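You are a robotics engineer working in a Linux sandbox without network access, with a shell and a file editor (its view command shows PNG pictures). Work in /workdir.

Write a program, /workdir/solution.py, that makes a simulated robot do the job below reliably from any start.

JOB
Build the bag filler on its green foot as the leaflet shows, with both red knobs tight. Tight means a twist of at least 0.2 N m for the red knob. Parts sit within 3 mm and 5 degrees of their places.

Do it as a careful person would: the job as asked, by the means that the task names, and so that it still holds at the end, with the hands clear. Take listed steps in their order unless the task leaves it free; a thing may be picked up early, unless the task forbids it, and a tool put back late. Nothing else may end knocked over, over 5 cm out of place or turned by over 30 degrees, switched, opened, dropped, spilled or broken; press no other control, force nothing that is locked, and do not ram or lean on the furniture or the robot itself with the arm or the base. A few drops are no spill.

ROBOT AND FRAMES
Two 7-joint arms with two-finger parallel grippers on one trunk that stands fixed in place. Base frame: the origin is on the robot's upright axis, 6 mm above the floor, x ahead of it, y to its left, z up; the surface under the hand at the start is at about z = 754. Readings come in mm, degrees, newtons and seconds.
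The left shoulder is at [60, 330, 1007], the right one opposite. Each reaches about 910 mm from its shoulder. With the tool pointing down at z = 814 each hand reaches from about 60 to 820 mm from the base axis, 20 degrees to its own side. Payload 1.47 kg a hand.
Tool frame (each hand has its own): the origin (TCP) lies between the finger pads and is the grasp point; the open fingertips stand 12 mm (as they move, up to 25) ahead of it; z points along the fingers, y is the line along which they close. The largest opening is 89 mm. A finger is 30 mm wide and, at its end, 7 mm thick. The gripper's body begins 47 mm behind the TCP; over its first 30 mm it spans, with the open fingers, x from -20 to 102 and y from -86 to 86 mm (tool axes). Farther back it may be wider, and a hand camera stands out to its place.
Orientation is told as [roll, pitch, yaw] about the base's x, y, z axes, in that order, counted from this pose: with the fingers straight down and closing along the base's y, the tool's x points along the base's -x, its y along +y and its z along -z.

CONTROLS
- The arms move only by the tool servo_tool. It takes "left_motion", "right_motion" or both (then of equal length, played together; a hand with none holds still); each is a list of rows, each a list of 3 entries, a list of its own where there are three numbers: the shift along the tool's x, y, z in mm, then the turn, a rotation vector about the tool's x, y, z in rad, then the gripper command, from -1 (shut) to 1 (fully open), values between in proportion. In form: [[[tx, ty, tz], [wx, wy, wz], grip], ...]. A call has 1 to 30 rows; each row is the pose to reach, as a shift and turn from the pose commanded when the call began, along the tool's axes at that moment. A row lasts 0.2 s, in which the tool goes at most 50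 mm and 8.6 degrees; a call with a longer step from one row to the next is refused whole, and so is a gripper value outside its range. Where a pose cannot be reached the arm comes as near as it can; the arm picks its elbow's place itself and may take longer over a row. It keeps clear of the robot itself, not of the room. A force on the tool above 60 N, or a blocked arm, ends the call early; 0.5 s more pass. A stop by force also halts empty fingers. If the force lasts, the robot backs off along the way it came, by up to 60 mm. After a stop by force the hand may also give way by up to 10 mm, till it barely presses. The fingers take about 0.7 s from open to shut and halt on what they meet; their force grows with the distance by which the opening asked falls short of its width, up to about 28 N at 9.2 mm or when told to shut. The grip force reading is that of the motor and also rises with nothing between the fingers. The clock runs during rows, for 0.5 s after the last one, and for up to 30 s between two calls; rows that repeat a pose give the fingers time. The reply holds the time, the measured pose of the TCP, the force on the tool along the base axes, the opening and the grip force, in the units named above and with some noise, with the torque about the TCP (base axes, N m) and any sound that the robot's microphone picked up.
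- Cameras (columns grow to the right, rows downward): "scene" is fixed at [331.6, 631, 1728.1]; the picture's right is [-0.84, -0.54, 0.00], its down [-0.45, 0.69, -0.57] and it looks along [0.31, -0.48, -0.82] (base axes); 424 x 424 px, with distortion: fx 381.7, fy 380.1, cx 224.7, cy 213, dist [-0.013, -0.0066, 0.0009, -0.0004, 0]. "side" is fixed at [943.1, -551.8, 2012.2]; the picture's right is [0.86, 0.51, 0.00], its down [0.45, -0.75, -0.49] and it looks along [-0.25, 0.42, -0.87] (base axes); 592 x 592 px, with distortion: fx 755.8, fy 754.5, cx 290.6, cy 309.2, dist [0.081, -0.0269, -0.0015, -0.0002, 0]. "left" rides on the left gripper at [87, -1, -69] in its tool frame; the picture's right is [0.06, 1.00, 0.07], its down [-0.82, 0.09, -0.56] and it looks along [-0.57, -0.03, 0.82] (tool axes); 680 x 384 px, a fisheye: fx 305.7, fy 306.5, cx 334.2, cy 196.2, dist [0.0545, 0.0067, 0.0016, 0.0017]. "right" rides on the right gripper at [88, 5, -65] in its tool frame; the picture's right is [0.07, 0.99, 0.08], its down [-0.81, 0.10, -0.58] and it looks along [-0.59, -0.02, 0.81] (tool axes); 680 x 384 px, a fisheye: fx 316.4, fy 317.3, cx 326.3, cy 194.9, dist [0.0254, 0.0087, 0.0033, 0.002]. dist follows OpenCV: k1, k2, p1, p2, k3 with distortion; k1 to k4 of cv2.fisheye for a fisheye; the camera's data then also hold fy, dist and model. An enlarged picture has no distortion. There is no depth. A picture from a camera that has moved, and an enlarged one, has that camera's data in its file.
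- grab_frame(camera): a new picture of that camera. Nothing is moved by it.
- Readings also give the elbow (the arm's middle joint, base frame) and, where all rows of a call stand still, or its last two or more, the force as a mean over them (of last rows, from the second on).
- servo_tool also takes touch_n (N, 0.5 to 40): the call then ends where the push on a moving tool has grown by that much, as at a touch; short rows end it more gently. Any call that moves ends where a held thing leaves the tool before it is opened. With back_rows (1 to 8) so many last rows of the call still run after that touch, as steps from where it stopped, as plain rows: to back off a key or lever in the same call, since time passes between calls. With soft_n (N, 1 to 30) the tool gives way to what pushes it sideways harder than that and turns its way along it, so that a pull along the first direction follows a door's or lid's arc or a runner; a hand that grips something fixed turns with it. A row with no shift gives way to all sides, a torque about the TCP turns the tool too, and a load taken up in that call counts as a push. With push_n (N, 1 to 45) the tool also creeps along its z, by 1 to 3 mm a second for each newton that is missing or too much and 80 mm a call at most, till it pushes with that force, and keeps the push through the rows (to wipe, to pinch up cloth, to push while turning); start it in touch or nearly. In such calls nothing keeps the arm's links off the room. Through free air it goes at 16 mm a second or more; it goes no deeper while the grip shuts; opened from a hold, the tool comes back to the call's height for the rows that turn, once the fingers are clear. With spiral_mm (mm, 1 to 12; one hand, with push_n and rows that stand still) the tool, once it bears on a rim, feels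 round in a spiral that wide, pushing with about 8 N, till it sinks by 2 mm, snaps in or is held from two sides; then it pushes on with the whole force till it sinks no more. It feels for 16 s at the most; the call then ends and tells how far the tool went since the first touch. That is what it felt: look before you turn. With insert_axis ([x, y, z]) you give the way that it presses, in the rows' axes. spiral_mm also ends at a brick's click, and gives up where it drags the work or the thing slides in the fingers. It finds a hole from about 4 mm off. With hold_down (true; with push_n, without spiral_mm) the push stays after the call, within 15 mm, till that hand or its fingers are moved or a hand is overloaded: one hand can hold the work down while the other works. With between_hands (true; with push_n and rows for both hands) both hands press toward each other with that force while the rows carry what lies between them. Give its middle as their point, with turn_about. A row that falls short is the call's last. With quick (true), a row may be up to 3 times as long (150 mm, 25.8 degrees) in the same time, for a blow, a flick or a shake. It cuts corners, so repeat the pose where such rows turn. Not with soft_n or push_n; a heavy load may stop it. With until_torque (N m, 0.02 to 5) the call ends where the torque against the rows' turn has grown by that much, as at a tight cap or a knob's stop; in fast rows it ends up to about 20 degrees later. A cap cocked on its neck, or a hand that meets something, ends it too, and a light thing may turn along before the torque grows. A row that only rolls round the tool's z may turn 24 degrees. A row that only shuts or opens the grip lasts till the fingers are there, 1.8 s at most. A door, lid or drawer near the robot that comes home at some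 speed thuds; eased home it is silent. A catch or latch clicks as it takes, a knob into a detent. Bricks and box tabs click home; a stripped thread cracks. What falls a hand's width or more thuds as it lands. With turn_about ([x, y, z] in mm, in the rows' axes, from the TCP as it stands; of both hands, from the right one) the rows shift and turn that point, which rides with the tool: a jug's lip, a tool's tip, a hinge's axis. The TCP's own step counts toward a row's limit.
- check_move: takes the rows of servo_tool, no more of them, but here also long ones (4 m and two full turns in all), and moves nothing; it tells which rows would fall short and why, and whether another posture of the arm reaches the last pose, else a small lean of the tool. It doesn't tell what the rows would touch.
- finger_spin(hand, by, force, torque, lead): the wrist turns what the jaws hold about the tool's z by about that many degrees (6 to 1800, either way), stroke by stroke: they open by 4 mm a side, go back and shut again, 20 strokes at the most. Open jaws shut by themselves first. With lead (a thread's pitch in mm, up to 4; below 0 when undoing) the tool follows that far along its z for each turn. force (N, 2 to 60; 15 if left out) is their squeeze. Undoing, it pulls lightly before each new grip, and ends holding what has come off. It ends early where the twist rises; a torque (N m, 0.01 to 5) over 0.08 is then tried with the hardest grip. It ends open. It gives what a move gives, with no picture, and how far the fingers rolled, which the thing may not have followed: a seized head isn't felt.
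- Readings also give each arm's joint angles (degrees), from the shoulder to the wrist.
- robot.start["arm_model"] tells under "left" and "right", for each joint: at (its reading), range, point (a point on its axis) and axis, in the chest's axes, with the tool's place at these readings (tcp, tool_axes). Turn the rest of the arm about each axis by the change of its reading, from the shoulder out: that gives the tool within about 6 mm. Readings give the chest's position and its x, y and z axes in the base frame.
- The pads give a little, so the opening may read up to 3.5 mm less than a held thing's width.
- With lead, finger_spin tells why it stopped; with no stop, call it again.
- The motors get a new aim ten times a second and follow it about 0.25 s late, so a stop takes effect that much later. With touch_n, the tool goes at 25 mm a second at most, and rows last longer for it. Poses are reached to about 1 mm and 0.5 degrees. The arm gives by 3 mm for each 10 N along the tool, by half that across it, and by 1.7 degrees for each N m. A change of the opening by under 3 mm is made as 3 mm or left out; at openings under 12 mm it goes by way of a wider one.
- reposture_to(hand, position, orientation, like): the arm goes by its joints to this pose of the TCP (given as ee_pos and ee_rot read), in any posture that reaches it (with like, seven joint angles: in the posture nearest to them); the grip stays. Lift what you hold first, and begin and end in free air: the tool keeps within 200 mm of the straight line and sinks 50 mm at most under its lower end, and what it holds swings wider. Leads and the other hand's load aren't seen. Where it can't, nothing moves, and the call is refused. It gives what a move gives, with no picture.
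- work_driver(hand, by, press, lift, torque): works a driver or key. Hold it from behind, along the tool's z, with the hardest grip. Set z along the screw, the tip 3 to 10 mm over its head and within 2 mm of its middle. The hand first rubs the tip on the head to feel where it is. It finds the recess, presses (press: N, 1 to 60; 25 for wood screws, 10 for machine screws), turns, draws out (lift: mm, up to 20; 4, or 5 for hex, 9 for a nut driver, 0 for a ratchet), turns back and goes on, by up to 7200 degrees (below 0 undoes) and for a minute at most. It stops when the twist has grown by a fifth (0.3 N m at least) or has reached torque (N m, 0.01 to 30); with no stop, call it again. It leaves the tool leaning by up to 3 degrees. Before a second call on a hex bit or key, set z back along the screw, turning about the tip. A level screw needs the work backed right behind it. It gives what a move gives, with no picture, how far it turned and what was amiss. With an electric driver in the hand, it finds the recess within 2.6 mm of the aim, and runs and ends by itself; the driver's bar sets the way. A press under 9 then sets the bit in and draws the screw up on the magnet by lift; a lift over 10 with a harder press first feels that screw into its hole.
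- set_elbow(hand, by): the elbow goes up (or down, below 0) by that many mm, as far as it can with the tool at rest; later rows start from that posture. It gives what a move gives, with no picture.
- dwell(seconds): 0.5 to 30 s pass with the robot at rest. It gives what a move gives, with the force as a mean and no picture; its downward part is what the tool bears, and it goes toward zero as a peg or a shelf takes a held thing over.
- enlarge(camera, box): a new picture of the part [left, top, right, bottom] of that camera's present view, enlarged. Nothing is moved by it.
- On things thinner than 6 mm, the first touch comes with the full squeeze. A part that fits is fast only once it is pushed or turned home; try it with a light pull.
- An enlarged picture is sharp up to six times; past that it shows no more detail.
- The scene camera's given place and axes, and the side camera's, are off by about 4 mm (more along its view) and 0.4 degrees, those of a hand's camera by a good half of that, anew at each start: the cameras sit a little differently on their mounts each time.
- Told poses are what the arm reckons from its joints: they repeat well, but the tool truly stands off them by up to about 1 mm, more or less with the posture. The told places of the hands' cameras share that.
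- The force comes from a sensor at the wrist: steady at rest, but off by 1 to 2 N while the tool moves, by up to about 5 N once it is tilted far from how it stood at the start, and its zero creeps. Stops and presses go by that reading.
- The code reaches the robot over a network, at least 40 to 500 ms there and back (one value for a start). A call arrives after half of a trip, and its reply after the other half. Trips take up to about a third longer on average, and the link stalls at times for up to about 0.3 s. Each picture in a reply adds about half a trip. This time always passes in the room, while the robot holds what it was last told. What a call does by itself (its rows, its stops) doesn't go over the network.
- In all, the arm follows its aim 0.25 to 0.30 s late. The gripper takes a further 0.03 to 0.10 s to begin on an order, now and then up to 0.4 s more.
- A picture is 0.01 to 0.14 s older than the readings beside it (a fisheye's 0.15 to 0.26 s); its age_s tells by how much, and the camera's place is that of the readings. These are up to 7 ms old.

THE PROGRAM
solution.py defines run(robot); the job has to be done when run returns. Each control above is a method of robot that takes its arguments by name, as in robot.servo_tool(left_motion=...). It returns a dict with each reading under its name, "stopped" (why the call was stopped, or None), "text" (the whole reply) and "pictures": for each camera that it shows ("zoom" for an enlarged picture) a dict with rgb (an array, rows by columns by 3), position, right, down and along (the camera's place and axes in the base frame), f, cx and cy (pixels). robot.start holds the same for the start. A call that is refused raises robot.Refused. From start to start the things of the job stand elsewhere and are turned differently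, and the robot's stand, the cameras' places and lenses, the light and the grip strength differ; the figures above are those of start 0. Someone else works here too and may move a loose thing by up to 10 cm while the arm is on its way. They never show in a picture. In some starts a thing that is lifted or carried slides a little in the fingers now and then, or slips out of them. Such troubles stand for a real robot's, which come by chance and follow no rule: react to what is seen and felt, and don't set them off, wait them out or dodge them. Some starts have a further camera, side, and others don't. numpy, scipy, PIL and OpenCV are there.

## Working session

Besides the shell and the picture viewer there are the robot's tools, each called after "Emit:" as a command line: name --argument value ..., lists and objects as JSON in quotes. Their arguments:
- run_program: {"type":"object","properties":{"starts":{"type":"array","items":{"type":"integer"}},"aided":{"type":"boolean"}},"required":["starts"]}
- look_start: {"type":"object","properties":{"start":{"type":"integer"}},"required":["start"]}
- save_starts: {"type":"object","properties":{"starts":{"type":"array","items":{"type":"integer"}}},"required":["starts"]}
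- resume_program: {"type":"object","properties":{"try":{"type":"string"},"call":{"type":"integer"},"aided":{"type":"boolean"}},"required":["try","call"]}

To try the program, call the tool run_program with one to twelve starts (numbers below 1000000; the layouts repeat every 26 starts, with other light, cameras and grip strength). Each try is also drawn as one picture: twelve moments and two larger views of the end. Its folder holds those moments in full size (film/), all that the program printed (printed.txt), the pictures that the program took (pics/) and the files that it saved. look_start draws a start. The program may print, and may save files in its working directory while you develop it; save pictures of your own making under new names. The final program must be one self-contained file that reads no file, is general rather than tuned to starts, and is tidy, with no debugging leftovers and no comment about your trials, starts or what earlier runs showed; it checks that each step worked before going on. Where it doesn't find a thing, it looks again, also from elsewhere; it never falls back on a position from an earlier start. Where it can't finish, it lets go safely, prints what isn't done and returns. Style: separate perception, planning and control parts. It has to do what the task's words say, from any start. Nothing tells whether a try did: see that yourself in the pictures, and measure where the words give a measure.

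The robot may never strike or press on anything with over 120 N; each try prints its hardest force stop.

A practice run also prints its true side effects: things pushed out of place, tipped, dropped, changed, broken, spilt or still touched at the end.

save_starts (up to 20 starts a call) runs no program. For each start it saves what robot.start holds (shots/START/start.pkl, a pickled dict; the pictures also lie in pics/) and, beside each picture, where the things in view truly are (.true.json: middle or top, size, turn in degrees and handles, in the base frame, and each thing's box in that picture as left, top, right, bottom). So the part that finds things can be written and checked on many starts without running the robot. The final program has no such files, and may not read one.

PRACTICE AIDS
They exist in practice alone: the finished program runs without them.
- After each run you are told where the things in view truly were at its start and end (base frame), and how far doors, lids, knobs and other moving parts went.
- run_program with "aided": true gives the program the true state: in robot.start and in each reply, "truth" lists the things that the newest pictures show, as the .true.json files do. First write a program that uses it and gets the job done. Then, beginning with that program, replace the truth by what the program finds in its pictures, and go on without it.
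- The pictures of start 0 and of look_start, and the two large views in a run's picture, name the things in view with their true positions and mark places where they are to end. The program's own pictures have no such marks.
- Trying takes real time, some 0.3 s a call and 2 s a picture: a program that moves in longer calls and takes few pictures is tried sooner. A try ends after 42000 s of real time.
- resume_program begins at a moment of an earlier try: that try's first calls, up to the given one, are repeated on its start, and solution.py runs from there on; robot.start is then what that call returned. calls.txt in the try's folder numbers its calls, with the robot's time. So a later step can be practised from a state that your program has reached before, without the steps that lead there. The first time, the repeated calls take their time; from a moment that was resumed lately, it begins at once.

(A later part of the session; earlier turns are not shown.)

```bash
cd /workdir && cat src/e_planning.py
```

```text
# =============================================================================================
# Planning: reach, clearance, grasps and ways
# =============================================================================================

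SHOULDERS = {"left": np.array([60.0, 330.0, 1007.0]), "right": np.array([60.0, -330.0, 1007.0])}
WRIST_BACK, WRIST_ASIDE, ARM_LENGTH = 247.0, 76.0, 649.0
CAMERA_BOXES = [Box((62, -28, -120), (130, 28, -54)), Box((30, -15, -165), (110, 15, -95))]
DOWN = turn("y", 180)
LIFT = 55.0
CLEAR, GRAZING = 1.0, -1.5  # least gaps between hand and things: as a rule, and when feeling for a part

# tool is the tool's pose in the part's frame; it comes in along its z, from approach mm away.
Grasp = namedtuple("Grasp", "tool width opening approach cost")
# stopover is where the part is laid down to be taken anew, or None if it goes to its place.
Transfer = namedtuple("Transfer", "cost side grasp tool stopover")
Tow = namedtuple("Tow", "cost side grasp tools")


def cheapest(options):
    """The option whose first entry, its cost, is least; None if none is possible."""
    return min((option for option in options if option and option[0] < np.inf), key=lambda o: o[0], default=None)


def wrist_from_shoulder(side, position, pointing):
    return position - WRIST_BACK * pointing - SHOULDERS[side]


def slack(side, tool):
    """How much farther the arm could stretch at a tool pose."""
    wrist = wrist_from_shoulder(side, tool[:3, 3], tool[:3, 2]) @ tool[:3, :3]
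    return ARM_LENGTH - np.hypot(wrist[2], norm(wrist[:2]) - WRIST_ASIDE)


def stance_of(side, tool):
    """A tool pose as position, lean (about x and y) and roll; the last joint follows the roll."""
    lean = aligning(-UP, tool[:3, 2])
    roll = heading((inv(lean) @ tool @ DOWN)[:3, 0]) - heading(wrist_from_shoulder(side, tool[:3, 3], tool[:3, 2]))
    return np.r_[tool[:3, 3], np.degrees(vector_of(lean)[:2]), roll % 360]


def tool_at(side, stance):
    lean = pose(stance[:3], rotation_of(np.radians([*stance[3:5], 0])))
    return lean @ turn("z", stance[5] + heading(wrist_from_shoulder(side, lean[:3, 3], -lean[:3, 2]))) @ DOWN


def strain(side, tool):
    """How awkward a tool pose is for the arm: 0 if easy, infinite if out of reach."""
    spare, lean = slack(side, tool), np.degrees(np.arccos(np.clip(-tool[2, 2], -1, 1)))
    if spare < 8 or lean > 61:
        return np.inf
    twist = abs(stance_of(side, tool)[5] - 180) + 0.4 * lean
    return np.inf if twist > 145 else max(0, 30 - spare) / 15 + (lean / 35) ** 2 + (max(0, twist - 100) / 45) ** 2


def backed(tool, distance):
    return tool @ shift(0, 0, -distance)


def balls(points, radius):
    return np.c_[points, np.full(len(points), radius)]


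@functools.lru_cache(maxsize=None)
def hand_hull(*openings):
    """Balls (x, y, z, radius) in the tool frame that cover fingers, gripper, camera and wrist."""
    hull = [balls(box.skin(step), 0) for opening in openings
            for box, step in zip(gripper_boxes(opening), (5, 5, 8, 8))]
    hull += [balls(box.skin(14), 4) for box in gripper_boxes(max(openings))[4:] + CAMERA_BOXES]
    return np.vstack(hull + [balls(circle(WRIST_ASIDE, -WRIST_BACK, step=30)[:, :3], 55)])


class Room:
    """The table and the things on it, as obstacles."""

    def __init__(self, table, things):
        self.table = table
        self.bounds = [(thing, thing.skin.min(0), thing.skin.max(0)) for thing in things]

    def gaps(self, hull, where, horizon):
        """The distances from a hull to the table and to each thing, as far as the horizon."""
        points, radii = carry(where, hull[:, :3]), hull[:, 3]
        lows, highs = points - (radii + horizon)[:, None], points + (radii + horizon)[:, None]
        lowest, highest = lows.min(0), highs.max(0)
        result = np.full(len(self.bounds) + 1, float(horizon))
        result[-1] = (points[:, 2] - radii).min() - self.table
        for index, (thing, low, high) in enumerate(self.bounds):
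            if (highest > low).all() and (lowest < high).all():
                near = ((highs > low) & (lows < high)).all(1)
                result[index] = (thing.distance(points[near]) - radii[near]).min(initial=horizon)
        return np.minimum(result, horizon)

    def crowding(self, hull, poses, horizon, least):
        """A cost that grows as the hull comes near things, infinite if it comes nearer than least."""
        nearest = np.inf
        for where in poses:
            nearest = np.minimum(nearest, self.gaps(hull, where, horizon))
            if nearest.min() < least:
                return np.inf
        return float(((1 - nearest / horizon) ** 2).sum())


def grasps(shape, width, spares, options):
    """Grasps that close along a shape's y, with the camera on either side.

    An option is (lean from the shape's axis, a point of the shape's frame, the tool's x of that
    spot on the fingertips which comes to lie there, cost). spares are extra openings, widest first.
    """
    result = []
    for (lean, point, along, cost), (rank, spare), roll in itertools.product(options, enumerate(spares), (0, 180)):
        tool = pose(point) @ turn("y", lean) @ DOWN @ shift(-along, 0, -fingertip(width)) @ turn("z", roll)
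        body = hand_hull(width)[hand_hull(width)[:, 3] > 0]
        body = body[body[:, 2] < -45]
        skin = carry(inv(tool), shape.skin)
        approach = fingertip(width) - skin[abs(skin[:, 0]) < 20, 2].min() + 25
        if shape.distance(carry(tool, body[:, :3])).min() > 4:
            result.append(Grasp(tool, width, width + spare, approach, cost + rank))
    return result


def beyond(z, lean, depth):
    """The point that fingertips reach which pass a shape's axis at height z by depth."""
    return UP * z - depth * turn("y", lean)[:3, 2]


GRASPS = {
    LEG: grasps(LEG, 18, (26, 12),
                [(lean, beyond(106, lean, 18), 0, lean / 30) for lean in (0, 15, 30, 45)]
                + [(lean, (-6.5, 0, 88), 15, 2) for lean in (45, 58)]
                + [(70, (-6.5, 0, 76), 15, 2), (115, (-6.5, 0, 56), -15, 2), (135, (-6.5, 0, 50), -15, 3)]
                + [(90, (x, 0, z), 0, 4 + x / 2 + abs(z - 64) / 15) for z in (18, 40, 64, 88, 110) for x in (-6.5, -1)]),
    CUP: grasps(CUP, 52, (26, 10),
                [(lean, beyond(80, lean, 15), 0, lean / 40) for lean in (0, 15, 30, 45, 58)]
                + [(lean, beyond(50, lean, depth), 0, 14 / depth) for lean in (70, 90, 110) for depth in (14, 5)]
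                + [(lean, beyond(20, lean, 15), 0, 1.5) for lean in (122, 135)]),
    PLATE: grasps(PLATE, 52, (22, 9),
                  [(0, (x, 0, z), 0, abs(x) / 9 + (z + 6.5) / 2)
                   for x in (0, 14, -14, 28, -28, 50, -50) for z in (-6.5, -3, 1.2)]
                  + [(lean, (8, 0, z), -15, 2 + (z + 6.5) / 2) for lean in (15, 30, 45) for z in (-6.5, 1.2)]),
    KNOB: grasps(KNOB, 31, (20, 9),
                 [(0, (0, 0, 4.5), 0, 0), (22, beyond(14, 22, 6), 0, 1.5), (45, beyond(14, 45, 2.5), 0, 3),
                  (70, beyond(14, 70, 8), 0, 2.5), (90, beyond(14, 90, 11), 0, 2), (115, (-8, 0, 18), 15, 4),
                  (130, (-5, 0, 18), 15, 4), (180, (0, 0, 17.5), 0, 2)]),
    HOPPER: grasps(HOPPER, 4, (26, 14),
                   [(0, (0, 43, 80), 0, 0)]
                   + [(lean, (x, 43, z), -15, 1.5 + lean / 40)
                      for lean, x, z in ((20, 9, 81), (35, 4.5, 81), (50, 0, 81), (58, -6, 83), (68, -11, 86))])
    + grasps(HOPPER, 33, (26, 10),
             [(70, beyond(12, 70, 9), 0, 2.5)] + [(lean, beyond(16, lean, 9), 0, 2) for lean in (90, 110, 128)]
             + [(lean, beyond(16, lean, 4.5), 0, 4) for lean in (90, 102)]),
}
TOW_GRASP = grasps(FOOT, 32, (20,), [(0, (SOCKET_X, 0, SLAB_TOP + 4), 0, 0)])[0]
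LYING_TILTS = {LEG: (0, 90), CUP: (0, 90), PLATE: (0,), KNOB: (0, 54), HOPPER: (0, 70)}


def equivalents(shape, where):
    """The poses in which a shape is just as it is at this one."""
    spins = np.arange(0, 360, shape.period or 15)
    if not shape.period and abs(where[2, 2]) < 0.95:
        spins = heading(where[2, :2]) + np.arange(0, 360, 7.5)
    return [where @ turn("z", spin) for spin in spins]


def paced(stances, step, angle):
    """Stances along a way through the given ones, a row apart, starting and ending gently."""
    moves = np.diff(stances, axis=0)
    lengths = norm(moves[:, :3], axis=1)
    turns = norm(moves[:, 3:5], axis=1) + abs(moves[:, 5]) + norm(moves[:, :2], axis=1) / 6
    marks = np.r_[0, np.cumsum(np.maximum(lengths / step, turns / angle) + 1e-6)]
    rows = np.arange(int(marks[-1]) + 3)
    speeds = np.minimum(np.minimum(rows + 1, rows[::-1] + 1) / 3, 1)
    times = np.cumsum(speeds) / speeds.sum() * marks[-1]
    return np.stack([np.interp(times, marks, column) for column in np.transpose(stances)], 1)


class Planner:
    """Chooses poses and ways from what the scene holds. It moves nothing."""

    def __init__(self, scene):
        self.scene, self.failed = scene, []

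    def room(self, *left_out):
        """The obstacles for a hand that deals with some things; the table is no higher than these lie."""
        lowest = [thing.skin[:, 2].min() for thing in left_out if thing]
        return Room(min([self.scene.table, *lowest]), self.scene.others(*left_out))

    def setbacks(self, tool):
        """A cost for each time that something went wrong at about this pose."""
        return 1.5 * sum(distance < 25 and angle < 25 for distance, angle in (gap(tool, other) for other in self.failed))

    def handling(self, side, shape, where, grasp, room, least=CLEAR, preference=lambda tool: 0.0):
        """The best (cost, tool pose) for taking or leaving a shape at a pose with a grasp, keeping a least gap."""
        options = []
        for same in equivalents(shape, where):
            tool = same @ grasp.tool
            cost = strain(side, tool)
            if cost < np.inf:
                cost = max(cost, strain(side, backed(tool, grasp.approach)), strain(side, raised(tool, LIFT)))
                options.append((cost + self.setbacks(tool) + preference(tool), tool))
        best, hull = None, hand_hull(grasp.width, grasp.opening)
        for cost, tool in sorted(options, key=lambda option: option[0]):
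            if cost >= (best[0] if best else np.inf):
                break
            poses = [tool, backed(tool, grasp.approach / 2), backed(tool, grasp.approach), raised(tool, LIFT / 2)]
            cost += 3 * room.crowding(hull, poses, 14, least)
            if cost < np.inf:
                best = cheapest([best, (cost + 3 * (CLEAR - room.gaps(hull, tool, CLEAR).min()), tool)])
        return best

    def direct(self, shape, where, target, room, sides):
        """The best way to bring a shape from a pose to its target in one grasp."""
        best = None
        for grasp, side in itertools.product(sorted(GRASPS[shape], key=lambda grasp: grasp.cost), sides):
            if (best and grasp.cost >= best.cost) or (shape is KNOB and grasp.tool[2, 2] > -0.99):
                continue
            pick = self.handling(side, shape, where, grasp, room, GRAZING)
            place = pick and self.handling(side, shape, target, grasp, room)
            if place:
                best = cheapest([best, Transfer(grasp.cost + pick[0] + place[0], side, grasp, pick[1], None)])
        return best

    def stopovers(self, thing):
        """Poses (cost, pose) in which a thing could lie on a bare part of the table, handy for both arms."""
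        room, reach = self.room(thing), thing.shape.radius + 110
        post = balls(np.array([[0.0, 0.0, 0.0]]), 0)

        def unhandiness(spot):
            free = min(room.gaps(post, pose(spot + UP * z), reach)[:-1].min() for z in (10, 80))
            far = max(norm((spot - shoulder)[:2]) for shoulder in SHOULDERS.values())
            brink = max(0, 170 - carry(inv(self.scene.edge), spot)[0])
            return 4 * (reach - free) + max(0, far - 620) + 2 * brink + 0.15 * norm(spot - thing.centre)

        spots = []
        for spot in sorted(self.scene.bare_spots, key=unhandiness)[:40]:
            if len(spots) < 2 and all(norm(spot - other) > 120 for other in spots):
                spots.append(spot)
        for spot, tilt in itertools.product(spots, LYING_TILTS[thing.shape]):
            for yaw in range(0, 360 if tilt else thing.shape.period or 1, 45):
                where = thing.shape.resting(*spot, (tilt, 0), yaw)
                lowest = carry(where, thing.shape.skin)[:, 2].min()
                yield unhandiness(spot) / 100, raised(where, self.scene.table - lowest)

    def transfer(self, thing, target, sides=tuple(SHOULDERS)):
        """How to move a part: to its target, else to a stopover on the way; with no target, just aside."""
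        shape, room = thing.shape, self.room(thing)
        best = None if target is None else self.direct(shape, thing.pose, target, room, sides)
        if best:
            return best
        picks = [(side, grasp, self.handling(side, shape, thing.pose, grasp, room, GRAZING))
                 for side in sides for grasp in GRASPS[shape]]
        for cost, where in self.stopovers(thing):
            first = cheapest(Transfer(cost + grasp.cost + pick[0] + lay[0], side, grasp, pick[1], where)
                             for side, grasp, pick in picks if pick
                             for lay in [self.handling(side, shape, raised(where, 2), grasp, room)] if lay)
            if first and target is not None and (not best or first.cost < best.cost):
                second = self.direct(shape, where, target, room, SHOULDERS)
                first = second and first._replace(cost=first.cost + second.cost)
            best = cheapest([best, first])
        return best

    def next_transfer(self, step):
        """The part to move next for a step, which may be one that is in the way, and how (None if unknown)."""
        target, parts = self.scene.target(step), self.scene.loose(step.shape)
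        plans = [(self.transfer(part, target), part) for part in parts]
        if not any(plan for plan, _ in plans):
            others = [other for shape in GRASPS if shape is not step.shape for other in self.scene.loose(shape)]
            plans = [(self.transfer(other, None), other) for part, other in itertools.product(parts, others)
                     if not self.takeable(part) and self.takeable(part, other)]
        best = cheapest((plan.cost, part, plan) for plan, part in plans if plan)
        return best[1:] if best else (parts[0], None)

    def takeable(self, thing, *left_out):
        room = self.room(thing, *left_out)
        return any(self.handling(side, thing.shape, thing.pose, grasp, room, GRAZING)
                   for side in SHOULDERS for grasp in GRASPS[thing.shape])

    def placing(self, hand, target, roll=None):
        """The (cost, tool pose) at which a hand's load, as it sits in the fingers, is at a target."""
        roll = hand.stance[5] if roll is None else roll
        return self.handling(hand.side, hand.load.shape, target, hand.grasp._replace(tool=inv(hand.hold)),
                             self.room(hand.load), 0, lambda tool: abs(stance_of(hand.side, tool)[5] - roll) / 90)

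    def lifting(self, hand):
        """Where to lift a load just taken: straight up, or aslant from under what hangs over it."""
        load = balls(carry(hand.hold, hand.load.shape.skin), 0)
        room = self.room(hand.load)
        if room.gaps(load, hand.tool, 10).min() < -4:
            return raised(hand.tool, LIFT)
        hull, options = np.vstack([load, hand_hull(hand.grasp.width)]), []
        for slant, way in [(0, 0), *itertools.product((0.4, 0.9), range(0, 360, 45))]:
            end = pose(LIFT * (UP + slant * turn("z", way)[:3, 0])) @ hand.tool
            poses = [between(hand.tool, end, share) for share in (0.2, 0.4, 0.6, 0.8, 1)]
            options.append((0.3 * slant + room.crowding(hull, poses, 8, -np.inf) + (slack(hand.side, end) < 5) * 9, end))
        return cheapest(options)[1]

    def way(self, hand, goal):
        """Tool poses, a row apart, that lead a hand over all things to a goal; None if there is no way."""
        side, room, hull = hand.side, self.room(hand.load), hand_hull(round(hand.opening))
        if hand.load:
            hull = np.vstack([hull, balls(carry(hand.hold, hand.load.shape.skin), 0)])
        start, end = hand.stance, stance_of(side, goal)

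        def above(stance, level, inward):
            """The stance raised to a level and drawn toward the shoulder, at least till it is in reach."""
            toward = np.r_[unit((SHOULDERS[side] - stance[:3])[:2]), 0, 0, 0, 0]
            stance = np.r_[stance[:2], max(level, stance[2]), stance[3:]] + inward * toward
            return next((stance + more * toward for more in range(0, 200, 5)
                         if slack(side, tool_at(side, stance + more * toward)) > 10), stance)

        least = min(4.0, *[room.gaps(hull, where, 10).min() - 1 for where in (hand.tool, goal)])
        levels = np.arange(min(start[2], end[2]) + 30, 1170, 45)
        ways = [[start, end]] + [[start, above(start, level, inward), above(end, level, 0), end]
                                 for inward in (0, 60) for level in levels]
        best = None
        for stances in ways:
            cost = norm(np.diff(stances, axis=0)[:, :3], axis=1).sum() / 400
            if best and cost >= best[0]:
                continue
            poses = [tool_at(side, stance) for stance in paced(stances, 18, 9)]
            if min(slack(side, where) for where in poses) > min(3, slack(side, hand.tool) - 1):
                cost += sum(room.crowding(hull, [where], 45, least) for where in poses)
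                best = cheapest([best, (cost, stances)])
        return best and [tool_at(side, stance) for stance in paced(best[1], 28 if hand.load else 44, 7.5)]

    def viewpoint(self, hand, things, earlier):
        """A tool pose from which the hand's camera sees the things well, and otherwise than earlier views."""
        points = np.vstack([thing.skin for thing in things])
        middle = (points.min(0) + points.max(0)) / 2
        distance = 0.8 * norm(points - middle, axis=1).max() + 75
        outward = unit((middle - SHOULDERS[hand.side]) * (1, 1, 0))
        cup = things[0].pose if things[0].shape is CUP else None
        bearings = [outward] + ([cup[:3, 2], -cup[:3, 2]] if cup is not None and abs(cup[2, 2]) < 0.5 else [])
        room, hull, options = self.room(), hand_hull(round(hand.opening)), []
        for bearing, lean, roll, farther in itertools.product(bearings, (0, 15, 30, 45), range(40, 321, 35), (0, 50)):
            swing = lean * np.cross(bearing, UP)
            position = middle + (distance + farther) * rotation_of(np.radians(swing))[:, 2]
            tool = tool_at(hand.side, np.r_[position, swing[:2], roll])
            eye = (tool @ hand.mount)[:3, 3]
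            parallax = min([angle_between(eye - middle, view.eye - middle) for view in earlier] + [40])
            cost = strain(hand.side, tool) + self.setbacks(tool) + farther / 100 + abs(roll - hand.stance[5]) / 400
            if cup is not None:
                cost += 15 * max(0, 0.55 - max(mouth_slant(cup @ end, eye) for end in CUP_ENDS))
            options.append((cost + 4 * (1 - parallax / 40) + (not earlier) * max(0, 1 - abs(roll - 180) / 70), tool))
        best = None
        for cost, tool in sorted(options, key=lambda option: option[0]):
            if cost >= (best[0] if best else np.inf):
                break
            camera = Camera(hand.lens, tool @ hand.mount, tool, gripper_boxes(hand.opening))
            traces = [Trace(camera, [(thing.shape, thing.pose)], self.scene.screens(thing)) for thing in things]
            hidden = 1 - np.mean([len(trace.points) / trace.whole for trace in traces])
            best = cheapest([best, (cost + 5 * hidden + 3 * room.crowding(hull, [tool], 50, 15), tool)])

    def nearer_side(self, point):
        return min(SHOULDERS, key=lambda side: norm(point - SHOULDERS[side]))

    def tow(self):
        """How to draw the bare foot to where the arms reach all its places; None if it is well placed."""
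        foot, room = self.scene.foot, self.room(self.scene.foot)
        sides = {shape: self.nearer_side(self.scene.all(shape)[0].centre) for shape in (KNOB, HOPPER)}
        needs = [(sides[KNOB], (x, 0, 235)) for x in (-SOCKET_X, SOCKET_X)] + [(sides[HOPPER], (0, 0, 240))]
        outline = balls(rectangle(105, 55, 8, step=10)[:, :3], 0)

        def shortfall(where):
            return sum(max(0, 25 - slack(side, pose(carry(where, point)) @ DOWN)) for side, point in needs)

        if shortfall(foot.pose) < 8:
            return None
        least = np.minimum(room.gaps(outline, foot.pose, 60)[:-1] - 1, 14)
        hull, best = hand_hull(TOW_GRASP.width, TOW_GRASP.opening), None
        for end, direction in itertools.product((0, 180), range(-105, 106, 15)):
            track, stops = [foot.pose @ turn("z", end)], []
            stride = 5 * (track[0] @ turn("z", direction))[:3, 0]
            while len(track) < 64:
                hitch = carry(track[-1], (SOCKET_X, 0, 0)) + stride
                axle = carry(track[-1], (SOCKET_X - TRAILING_LENGTH, 0, 0))
                track.append(pose(hitch) @ turn("z", heading(hitch - axle)) @ shift(-SOCKET_X, 0, 0))
                gaps = room.gaps(outline, track[-1], 60)[:-1]
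                if (gaps < least).any() or carry(inv(self.scene.edge) @ track[-1], outline[:, :3])[:, 0].min() < 30:
                    break
                cost = shortfall(track[-1]) / 3 + len(track) / 20 + 2 * ((1 - gaps / 60) ** 2).sum()
                if shortfall(track[-1]) < shortfall(foot.pose) - 6:
                    stops.append((cost, len(track)))
            for side, roll in itertools.product(SHOULDERS, (90, 270, 0, 180)) if stops else ():
                cost, length = cheapest(stops)
                tools = [where @ TOW_GRASP.tool @ turn("z", roll) for where in track[:length]]
                cost += max(strain(side, raised(tool, LIFT)) for tool in tools) + self.setbacks(tools[0])
                cost += 2.0 * (roll in (0, 180))  # held from the sides, only friction draws it
                if cost < (best.cost if best else np.inf):
                    best = cheapest([best, Tow(cost + 3 * room.crowding(hull, tools[::2], 25, 6), side, TOW_GRASP, tools)])
        return best
```

```bash
cd /workdir && cat src/a_geometry.py src/b_shapes.py
```

```text
"""Builds the bag filler on its green foot: two legs, bag cup, bridge plate, two knobs, hopper.

Perception fits edge models of the parts to the camera pictures, planning chooses grasps and
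ways that the arms reach without touching anything, and control carries them out and checks
each step. Lengths are in mm, angles in degrees; a pose is a 4 x 4 matrix in the base frame.
"""
import copy
import functools
import itertools
from collections import namedtuple

import cv2
import numpy as np
from numpy.linalg import inv, norm
from scipy.spatial.transform import Rotation

# =============================================================================================
# Geometry
# =============================================================================================

UP = np.array([0.0, 0.0, 1.0])


def unit(v):
    return v / np.maximum(norm(v, axis=-1, keepdims=True), 1e-9)


def pose(position=(0, 0, 0), rotation=np.eye(3)):
    result = np.eye(4)
    result[:3, :3] = rotation
    result[:3, 3] = position
    return result


def shift(x, y, z):
    return pose((x, y, z))


def raised(where, height):
    return shift(0, 0, height) @ where


def rotation_of(vector):
    return cv2.Rodrigues(np.asarray(vector, float))[0]


def vector_of(matrix):
    return Rotation.from_matrix(matrix[:3, :3]).as_rotvec()


def turn(axis, degrees):
    """The turn about a vector, or about the axis named 'x', 'y' or 'z'."""
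    axis = np.eye(3)["xyz".index(axis)] if isinstance(axis, str) else unit(axis)
    return pose(rotation=rotation_of(axis * np.radians(degrees)))


def turned_about(point, rotation):
    """The motion that applies a turn about a point."""
    return pose(point) @ rotation @ pose(-np.asarray(point))


def carry(transform, points):
    return np.asarray(points, float) @ transform[:3, :3].T + transform[:3, 3]


def angle_between(a, b):
    return float(np.degrees(np.arctan2(norm(np.cross(a, b)), np.dot(a, b))))


def heading(vector):
    return float(np.degrees(np.arctan2(vector[1], vector[0])))


def wrapped(degrees, period=360.0):
    return (degrees + period / 2) % period - period / 2


def aligning(a, b):
    """The shortest turn that takes direction a to direction b."""
    axis = np.cross(a, b)
    if norm(axis) < 1e-9:
        axis = np.cross(a, (0.3, 0.9, 0.1))
    return turn(axis, angle_between(a, b))


def gap(a, b):
    """Distance and angle between two poses."""
    cosine = (np.sum(a[:3, :3] * b[:3, :3]) - 1) / 2
    return float(norm(a[:3, 3] - b[:3, 3])), float(np.degrees(np.arccos(np.clip(cosine, -1, 1))))


def between(a, b, share):
    rotation = a[:3, :3] @ rotation_of(vector_of(a[:3, :3].T @ b[:3, :3]) * share)
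    return pose(a[:3, 3] + (b[:3, 3] - a[:3, 3]) * share, rotation)


def spaced(low, high, step):
    return np.linspace(low, high, int(np.ceil(abs(high - low) / step)) + 1)


class Box:
    """A solid box along the axes."""

    def __init__(self, low, high):
        self.low, self.high = np.minimum(low, high) * 1.0, np.maximum(low, high) * 1.0

    def distance(self, points):
        outside = np.maximum(self.low - points, points - self.high)
        return norm(np.maximum(outside, 0), axis=-1) + np.minimum(outside.max(-1), 0)

    def blocks(self, points, eye):
        """Which lines from the points to the eye pass through the box."""
        ray = eye - points + 1e-9
        a, b = (self.low + 0.2 - points) / ray, (self.high - 0.2 - points) / ray
        enter, leave = np.minimum(a, b).max(-1), np.maximum(a, b).min(-1)
        return np.maximum(enter, 0) < np.minimum(leave, 1)

    def skin(self, step):
        """Points spread over the surface."""
        axes = [spaced(a, b, step) for a, b in zip(self.low, self.high)]
        grid = np.stack(np.meshgrid(*axes), -1).reshape(-1, 3)
        return grid[self.distance(grid) > -1e-6]


class Cone:
    """A solid of revolution about z, with radius r0 at height z0 and r1 at z1."""

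    def __init__(self, r0, z0, r1, z1):
        self.r0, self.z0, self.z1 = r0, z0, z1
        self.slope = (r1 - r0) / (z1 - z0)

    def radius(self, z):
        return self.r0 + self.slope * (z - self.z0)

    def distance(self, points):
        z = points[..., 2]
        side = norm(points[..., :2], axis=-1) - self.radius(np.clip(z, self.z0, self.z1))
        side = side / np.hypot(1, self.slope)
        end = np.maximum(self.z0 - z, z - self.z1)
        return np.where((side > 0) & (end > 0), np.hypot(side, end), np.maximum(side, end))

    def blocks(self, points, eye):
        """Which lines from the points to the eye pass through the cone."""
        ray = eye - points + 1e-9
        a, b = [(z - points[:, 2]) / ray[:, 2] for z in (self.z0 + 0.1, self.z1 - 0.1)]
        enter, leave = np.maximum(np.minimum(a, b), 0), np.minimum(np.maximum(a, b), 1)
        radius, growth = self.radius(points[:, 2]) - 0.2, self.slope * ray[:, 2]
        square = (ray[:, :2] ** 2).sum(1) - growth ** 2
        linear = (ray[:, :2] * points[:, :2]).sum(1) - growth * radius
        constant = (points[:, :2] ** 2).sum(1) - radius ** 2
        at = np.stack([enter, leave, np.clip(-linear / (square + 1e-9), enter, leave)])
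        return (enter < leave) & ((square * at ** 2 + 2 * linear * at + constant).min(0) < 0)

    def skin(self, step):
        """Points spread over the mantle."""
        return np.vstack([circle(self.radius(z), z, step=step)[:, :3]
                          for z in spaced(self.z0, self.z1, step)])

    def flanks(self, eye, step):
        """The two lines along which the mantle turns away from the eye, as edge samples."""
        cosine = self.radius(eye[2]) / max(norm(eye[:2]), 1e-6)
        if abs(cosine) > 0.97:
            return np.zeros((0, 6))
        lines = []
        for angle in np.arctan2(eye[1], eye[0]) + np.arccos(cosine) * np.array([-1, 1]):
            ends = [(self.radius(z) * np.cos(angle), self.radius(z) * np.sin(angle), z)
                    for z in (self.z0, self.z1)]
            lines.append(line(*ends, step))
        return np.vstack(lines)


def line(a, b, step):
    """Edge samples (rows of point and direction) along a straight edge."""
    a, b = np.array(a, float), np.array(b, float)
    count = max(1, int(norm(b - a) / step))
    shares = (np.arange(count) + 1) / (count + 1)
    return np.hstack([a + shares[:, None] * (b - a), np.tile(unit(b - a), (count, 1))])


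def circle(radius, z, x=0.0, step=4.0):
    """Edge samples round a level circle."""
    angles = np.linspace(0, 2 * np.pi, max(10, int(2 * np.pi * radius / step)), endpoint=False)
    cos, sin, zero = np.cos(angles), np.sin(angles), 0 * angles
    return np.stack([x + radius * cos, radius * sin, z + zero, -sin, cos, zero], 1)


def corners(half_x, half_y, z, x=0.0):
    return [(x + i * half_x, j * half_y, z) for i, j in ((1, 1), (-1, 1), (-1, -1), (1, -1))]


def rectangle(half_x, half_y, z, x=0.0, step=4.0):
    """Edge samples round a level rectangle."""
    ends = corners(half_x, half_y, z, x)
    return np.vstack([line(ends[i - 1], ends[i], step) for i in range(4)])


def uprights(half_x, half_y, z0, z1, x=0.0, step=4.0):
    """Edge samples along the four upright edges of a box."""
    return np.vstack([line(end, (*end[:2], z1), step) for end in corners(half_x, half_y, z0, x)])


# =============================================================================================
# Shapes of the parts, of their holders and of the gripper
# =============================================================================================

SLAB_TOP, RING_TOP, SOCKET_TOP = 12.0, 19.0, 37.0
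SOCKET_X = 80.0
LEG_BODY, LEG_LENGTH = 124.0, 141.5
PLATE_THICKNESS = 10.0
CUP_HEIGHT, SPOUT_LENGTH = 99.0, 35.0
THREAD_PITCH = 1.25
TRAILING_LENGTH = 133.0  # drawn by a socket, the foot follows like a trailer with its axle this far behind
FULL_OPENING = 89.0

# Least and most hue (degrees), least and most saturation, in a picture with a white table.
GREEN, RED, ORANGE = (75, 195, 0.12, 1), (-40, 18, 0.35, 1), (3, 48, 0.6, 1)
WOOD, PALE = (5, 55, 0.2, 0.85), (-60, 300, 0, 0.3)


class Shape:
    """A rigid thing: its solids, its sharp edges, its colour and the ways in which it rests.

    patches are points that show its colour from all sides; period is the turn about z after
    which it is the same (0 if round); rests are (tilt, height of its centre over the table),
    the usual one first; twins are motions after which it looks much the same.
    """

    def __init__(self, name, solids, edges, colour=PALE, patches=(), centre=0.0, period=360, rests=(), twins=()):
        self.name, self.solids, self.edges, self.twins = name, solids, np.vstack(edges), twins
        self.colour, self.patches = colour, np.array(patches, float).reshape(-1, 3)
        self.centre, self.period, self.rests = UP * centre, period, rests
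        self.radius = max(norm(self.edges[:, :3] - self.centre, axis=1))
        self.skin = np.vstack([solid.skin(9) for solid in solids])

    def distance(self, points):
        return np.min([solid.distance(points) for solid in self.solids], 0)

    def blocks(self, points, eye):
        return np.any([solid.blocks(points, eye) for solid in self.solids], 0)

    def outline(self, eye):
        """The edge samples that show from the eye, both in the shape's own frame."""
        flanks = [solid.flanks(eye, 3.0) for solid in self.solids if isinstance(solid, Cone)]
        edges = np.vstack([self.edges] + flanks)
        across = norm(np.cross(edges[:, 3:], unit(eye - edges[:, :3])), axis=1)
        thinned = (np.arange(len(edges)) * 0.618) % 1 < 1.5 * across - 0.1
        return edges[thinned & ~self.blocks(edges[:, :3], eye)]

    def resting(self, x, y, table, rest, yaw):
        tilt, height = rest
        return shift(x, y, table + height) @ turn("z", yaw) @ turn("y", tilt) @ pose(-self.centre)


def patches(xs, ys, zs):
    return list(itertools.product(xs, ys, zs))


def flipped(z):
    return turned_about(UP * z, turn("y", 180))


def slides():
    return [turn("z", way) @ shift(length, 0, 0) @ turn("z", -way) for way in range(0, 360, 90) for length in (10, 20, 30)]


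def foot_shape():
    solids = [Box((-104.6, -54.6, 0), (104.6, 54.6, 11.2))]
    edges = [rectangle(104.6, 54.6, z, step=8) for z in (1.2, 11.2)]
    edges += [circle(radius, RING_TOP) for radius in (28.3, 32.0)]
    for x in (-SOCKET_X, SOCKET_X):
        solids.append(Box((x - 15.9, -15.9, 0), (x + 15.9, 15.9, 35.5)))
        edges += [rectangle(half, half, z, x, 3) for half, z in
                  ((15.85, SOCKET_TOP), (10.65, SOCKET_TOP), (9.25, 35.5))]
        edges.append(uprights(15.85, 15.85, SLAB_TOP, SOCKET_TOP, x))
    return Shape("foot", solids, edges, GREEN, patches((-90, -45, 0, 45, 90), (-42, 42), (10,)),
                 centre=12, period=180, rests=[(0, 12)])


def leg_shape():
    solids = [Box((-9, -9, 0), (9, 9, LEG_BODY)), Cone(3.85, LEG_BODY, 3.85, LEG_LENGTH - 1.5)]
    edges = [rectangle(8.85, 8.85, z, step=2.5) for z in (0.1, LEG_BODY)]
    edges += [uprights(8.85, 8.85, 0, LEG_BODY, step=5), circle(2.6, LEG_LENGTH)]
    return Shape("leg", solids, edges, PALE, patches((0,), (0,), (70, 85, 100, 110, 120)),
                 centre=70, period=90, rests=[(0, 75), (90, 11), (78, 24), (102, 22)],
                 twins=[turn("z", 30), turn("z", 60), flipped(LEG_BODY / 2)])


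def cup_shape():
    edges = [circle(25.9, 0.2), circle(25.9, CUP_HEIGHT), circle(23.9, CUP_HEIGHT)]
    return Shape("cup", [Cone(25.95, 0, 25.95, CUP_HEIGHT)], edges, PALE, patches((-12, 12), (-12, 12), (50, 85)),
                 centre=CUP_HEIGHT / 2, period=0, rests=[(0, 54), (90, 27), (180, 52)])


def plate_shape():
    edges = [rectangle(95, 25.95, z, step=6) for z in (0, PLATE_THICKNESS)]
    edges += [circle(18, PLATE_THICKNESS, step=3)]
    edges += [circle(4.65, PLATE_THICKNESS, x, 1.6) for x in (-SOCKET_X, SOCKET_X)]
    return Shape("plate", [Box((-95, -26, 0), (95, 26, PLATE_THICKNESS))], edges, GREEN,
                 patches((-84, -60, -35, 35, 60, 84), (-15, 15), (9,)),
                 centre=5, period=180, rests=[(0, 21), (0, 6), (15, 30), (-15, 30)])


def knob_shape():
    angles = np.linspace(0, 2 * np.pi, 60, endpoint=False)

    def lobes(at, z):
        radius = 15.35 + 0.7 * np.cos(10 * at)
        return np.stack([radius * np.cos(at), radius * np.sin(at), z + 0 * at], 1)

    edges = [np.hstack([lobes(angles, z), unit(lobes(angles + 0.1, z) - lobes(angles - 0.1, z))])
             for z in (8.9, 19.1)]
    solids = [Cone(9, 0, 9, 8.9), Cone(15, 8.9, 15, 19.1)]
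    return Shape("knob", solids, edges + [circle(9, 0)], RED, patches((-7, 0, 7), (-7, 0, 7), (15,)),
                 centre=12, period=36, rests=[(0, 30), (0, 12), (54, 14), (90, 15), (180, 9)],
                 twins=[turn("z", 12), turn("z", 24)])


def hopper_shape():
    solids = [Cone(16.5, 0, 16.5, SPOUT_LENGTH), Cone(24, SPOUT_LENGTH, 24, 38),
              Cone(19, 38, 44.9, 77), Cone(44.9, 77, 44.9, 97)]
    edges = [circle(44.9, 97), circle(42.85, 97), circle(16.5, 0), circle(24, SPOUT_LENGTH), circle(24, 38)]
    return Shape("hopper", solids, edges, ORANGE, patches((-23, 0, 23), (-23, 0, 23), (84,)),
                 centre=60, period=0, rests=[(0, 68), (70, 36), (180, 39), (35, 60)])


def block_shape():
    edges = [rectangle(64.7, 49.7, z, step=6) for z in (0.5, 19.7)]
    return Shape("leg block", [Box((-64.7, -49.7, 0), (64.7, 49.7, 19.7))], edges, WOOD,
                 patches((-55, -18, 18, 55), (-40, 0, 40), (18,)),
                 centre=10, period=180, rests=[(0, 10)], twins=slides())


def board_shape():
    edges = [rectangle(99.7, 99.7, z, step=8) for z in (0.5, 7.7)]
    return Shape("hopper board", [Box((-99.7, -99.7, 0), (99.7, 99.7, 7.7))], edges, WOOD,
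                 patches((-85, -30, 30, 85), (-85, -30, 30, 85), (7,)),
                 centre=4, period=90, rests=[(0, 4)], twins=slides())


def fittings_shape():
    """The hopper's stand and the plate's rails, in the frame of the board that bears them."""
    solids = [Box((-48 - a, 45 - b, 8), (-48 + a, 45 + b, 46)) for a, b in ((27.5, 11), (21, 21), (11, 27.5))]
    solids += [Box((x - 5, -98, 8), (x + 5, -42, 18)) for x in (-50, 50)]
    edges = [circle(radius, 46, -48) + (0, 45, 0, 0, 0, 0) for radius in (19, 27.5)]
    edges += [rectangle(5, 28, 18, x) + (0, -70, 0, 0, 0, 0) for x in (-50, 50)]
    return Shape("board's fittings", solids, edges, WOOD)


def fingers_shape():
    """The outline of the wide open fingers in the tool frame, with the fingers on its one side."""
    ends = np.array([((15, 51.89, -3), (15, 51.89, 9)), ((15, 51.5, 10.56), (15, 47, 10.56)),
                     ((11, 44.7, 11.37), (-11, 44.7, 11.37)), ((-15.4, 44.7, 5), (-15.4, 44.7, -22))])
    edges = [line(a, b, norm(b - a) / 10) for a, b in [*ends, *ends[:, ::-1] * (1, -1, 1)]]
    return Shape("fingers", [Box((-20, -86, -77), (20, 86, -47))], edges)


FOOT, LEG, CUP, PLATE = foot_shape(), leg_shape(), cup_shape(), plate_shape()
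KNOB, HOPPER, FINGERS = knob_shape(), hopper_shape(), fingers_shape()
BLOCK, BOARD, FITTINGS = block_shape(), board_shape(), fittings_shape()
CUP_ENDS = [np.eye(4), flipped(CUP_HEIGHT / 2)]
BLOCK_HOLES = patches((-35, 35), (-25, 25), (6,))  # two of these, by which way round the block lies


def fingertip(opening):
    """How far the fingertips stand ahead of the TCP; the fingers swing on links."""
    return float(np.sqrt(55.0 ** 2 - (opening / 2 - 9) ** 2) - 29.7)


def gripper_boxes(opening):
    """The room that the gripper takes, in the tool frame: fingers first, then links and body."""
    tip, inner = fingertip(opening), opening / 2
    boxes = []
    for width, thickness, front, back in ((15, 7.5, 0, 44), (16.5, 14, 20, 52)):
        boxes += [Box((-width, side * inner, tip - back), (width, side * (inner + thickness), tip - front))
                  for side in (-1, 1)]
    span = max(inner + 42, 68)
    for outer, front in ((inner + 30, 46), (span, 62)):
        boxes += [Box((-17, side * inner, -60), (17, side * outer, tip - front)) for side in (-1, 1)]
    return boxes + [Box((-20, -span, -100), (20, span, -47)), Box((-30, -55, -110), (30, 55, -70)),
                    Box((-52, -55, -180), (40, 55, -92))]
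```

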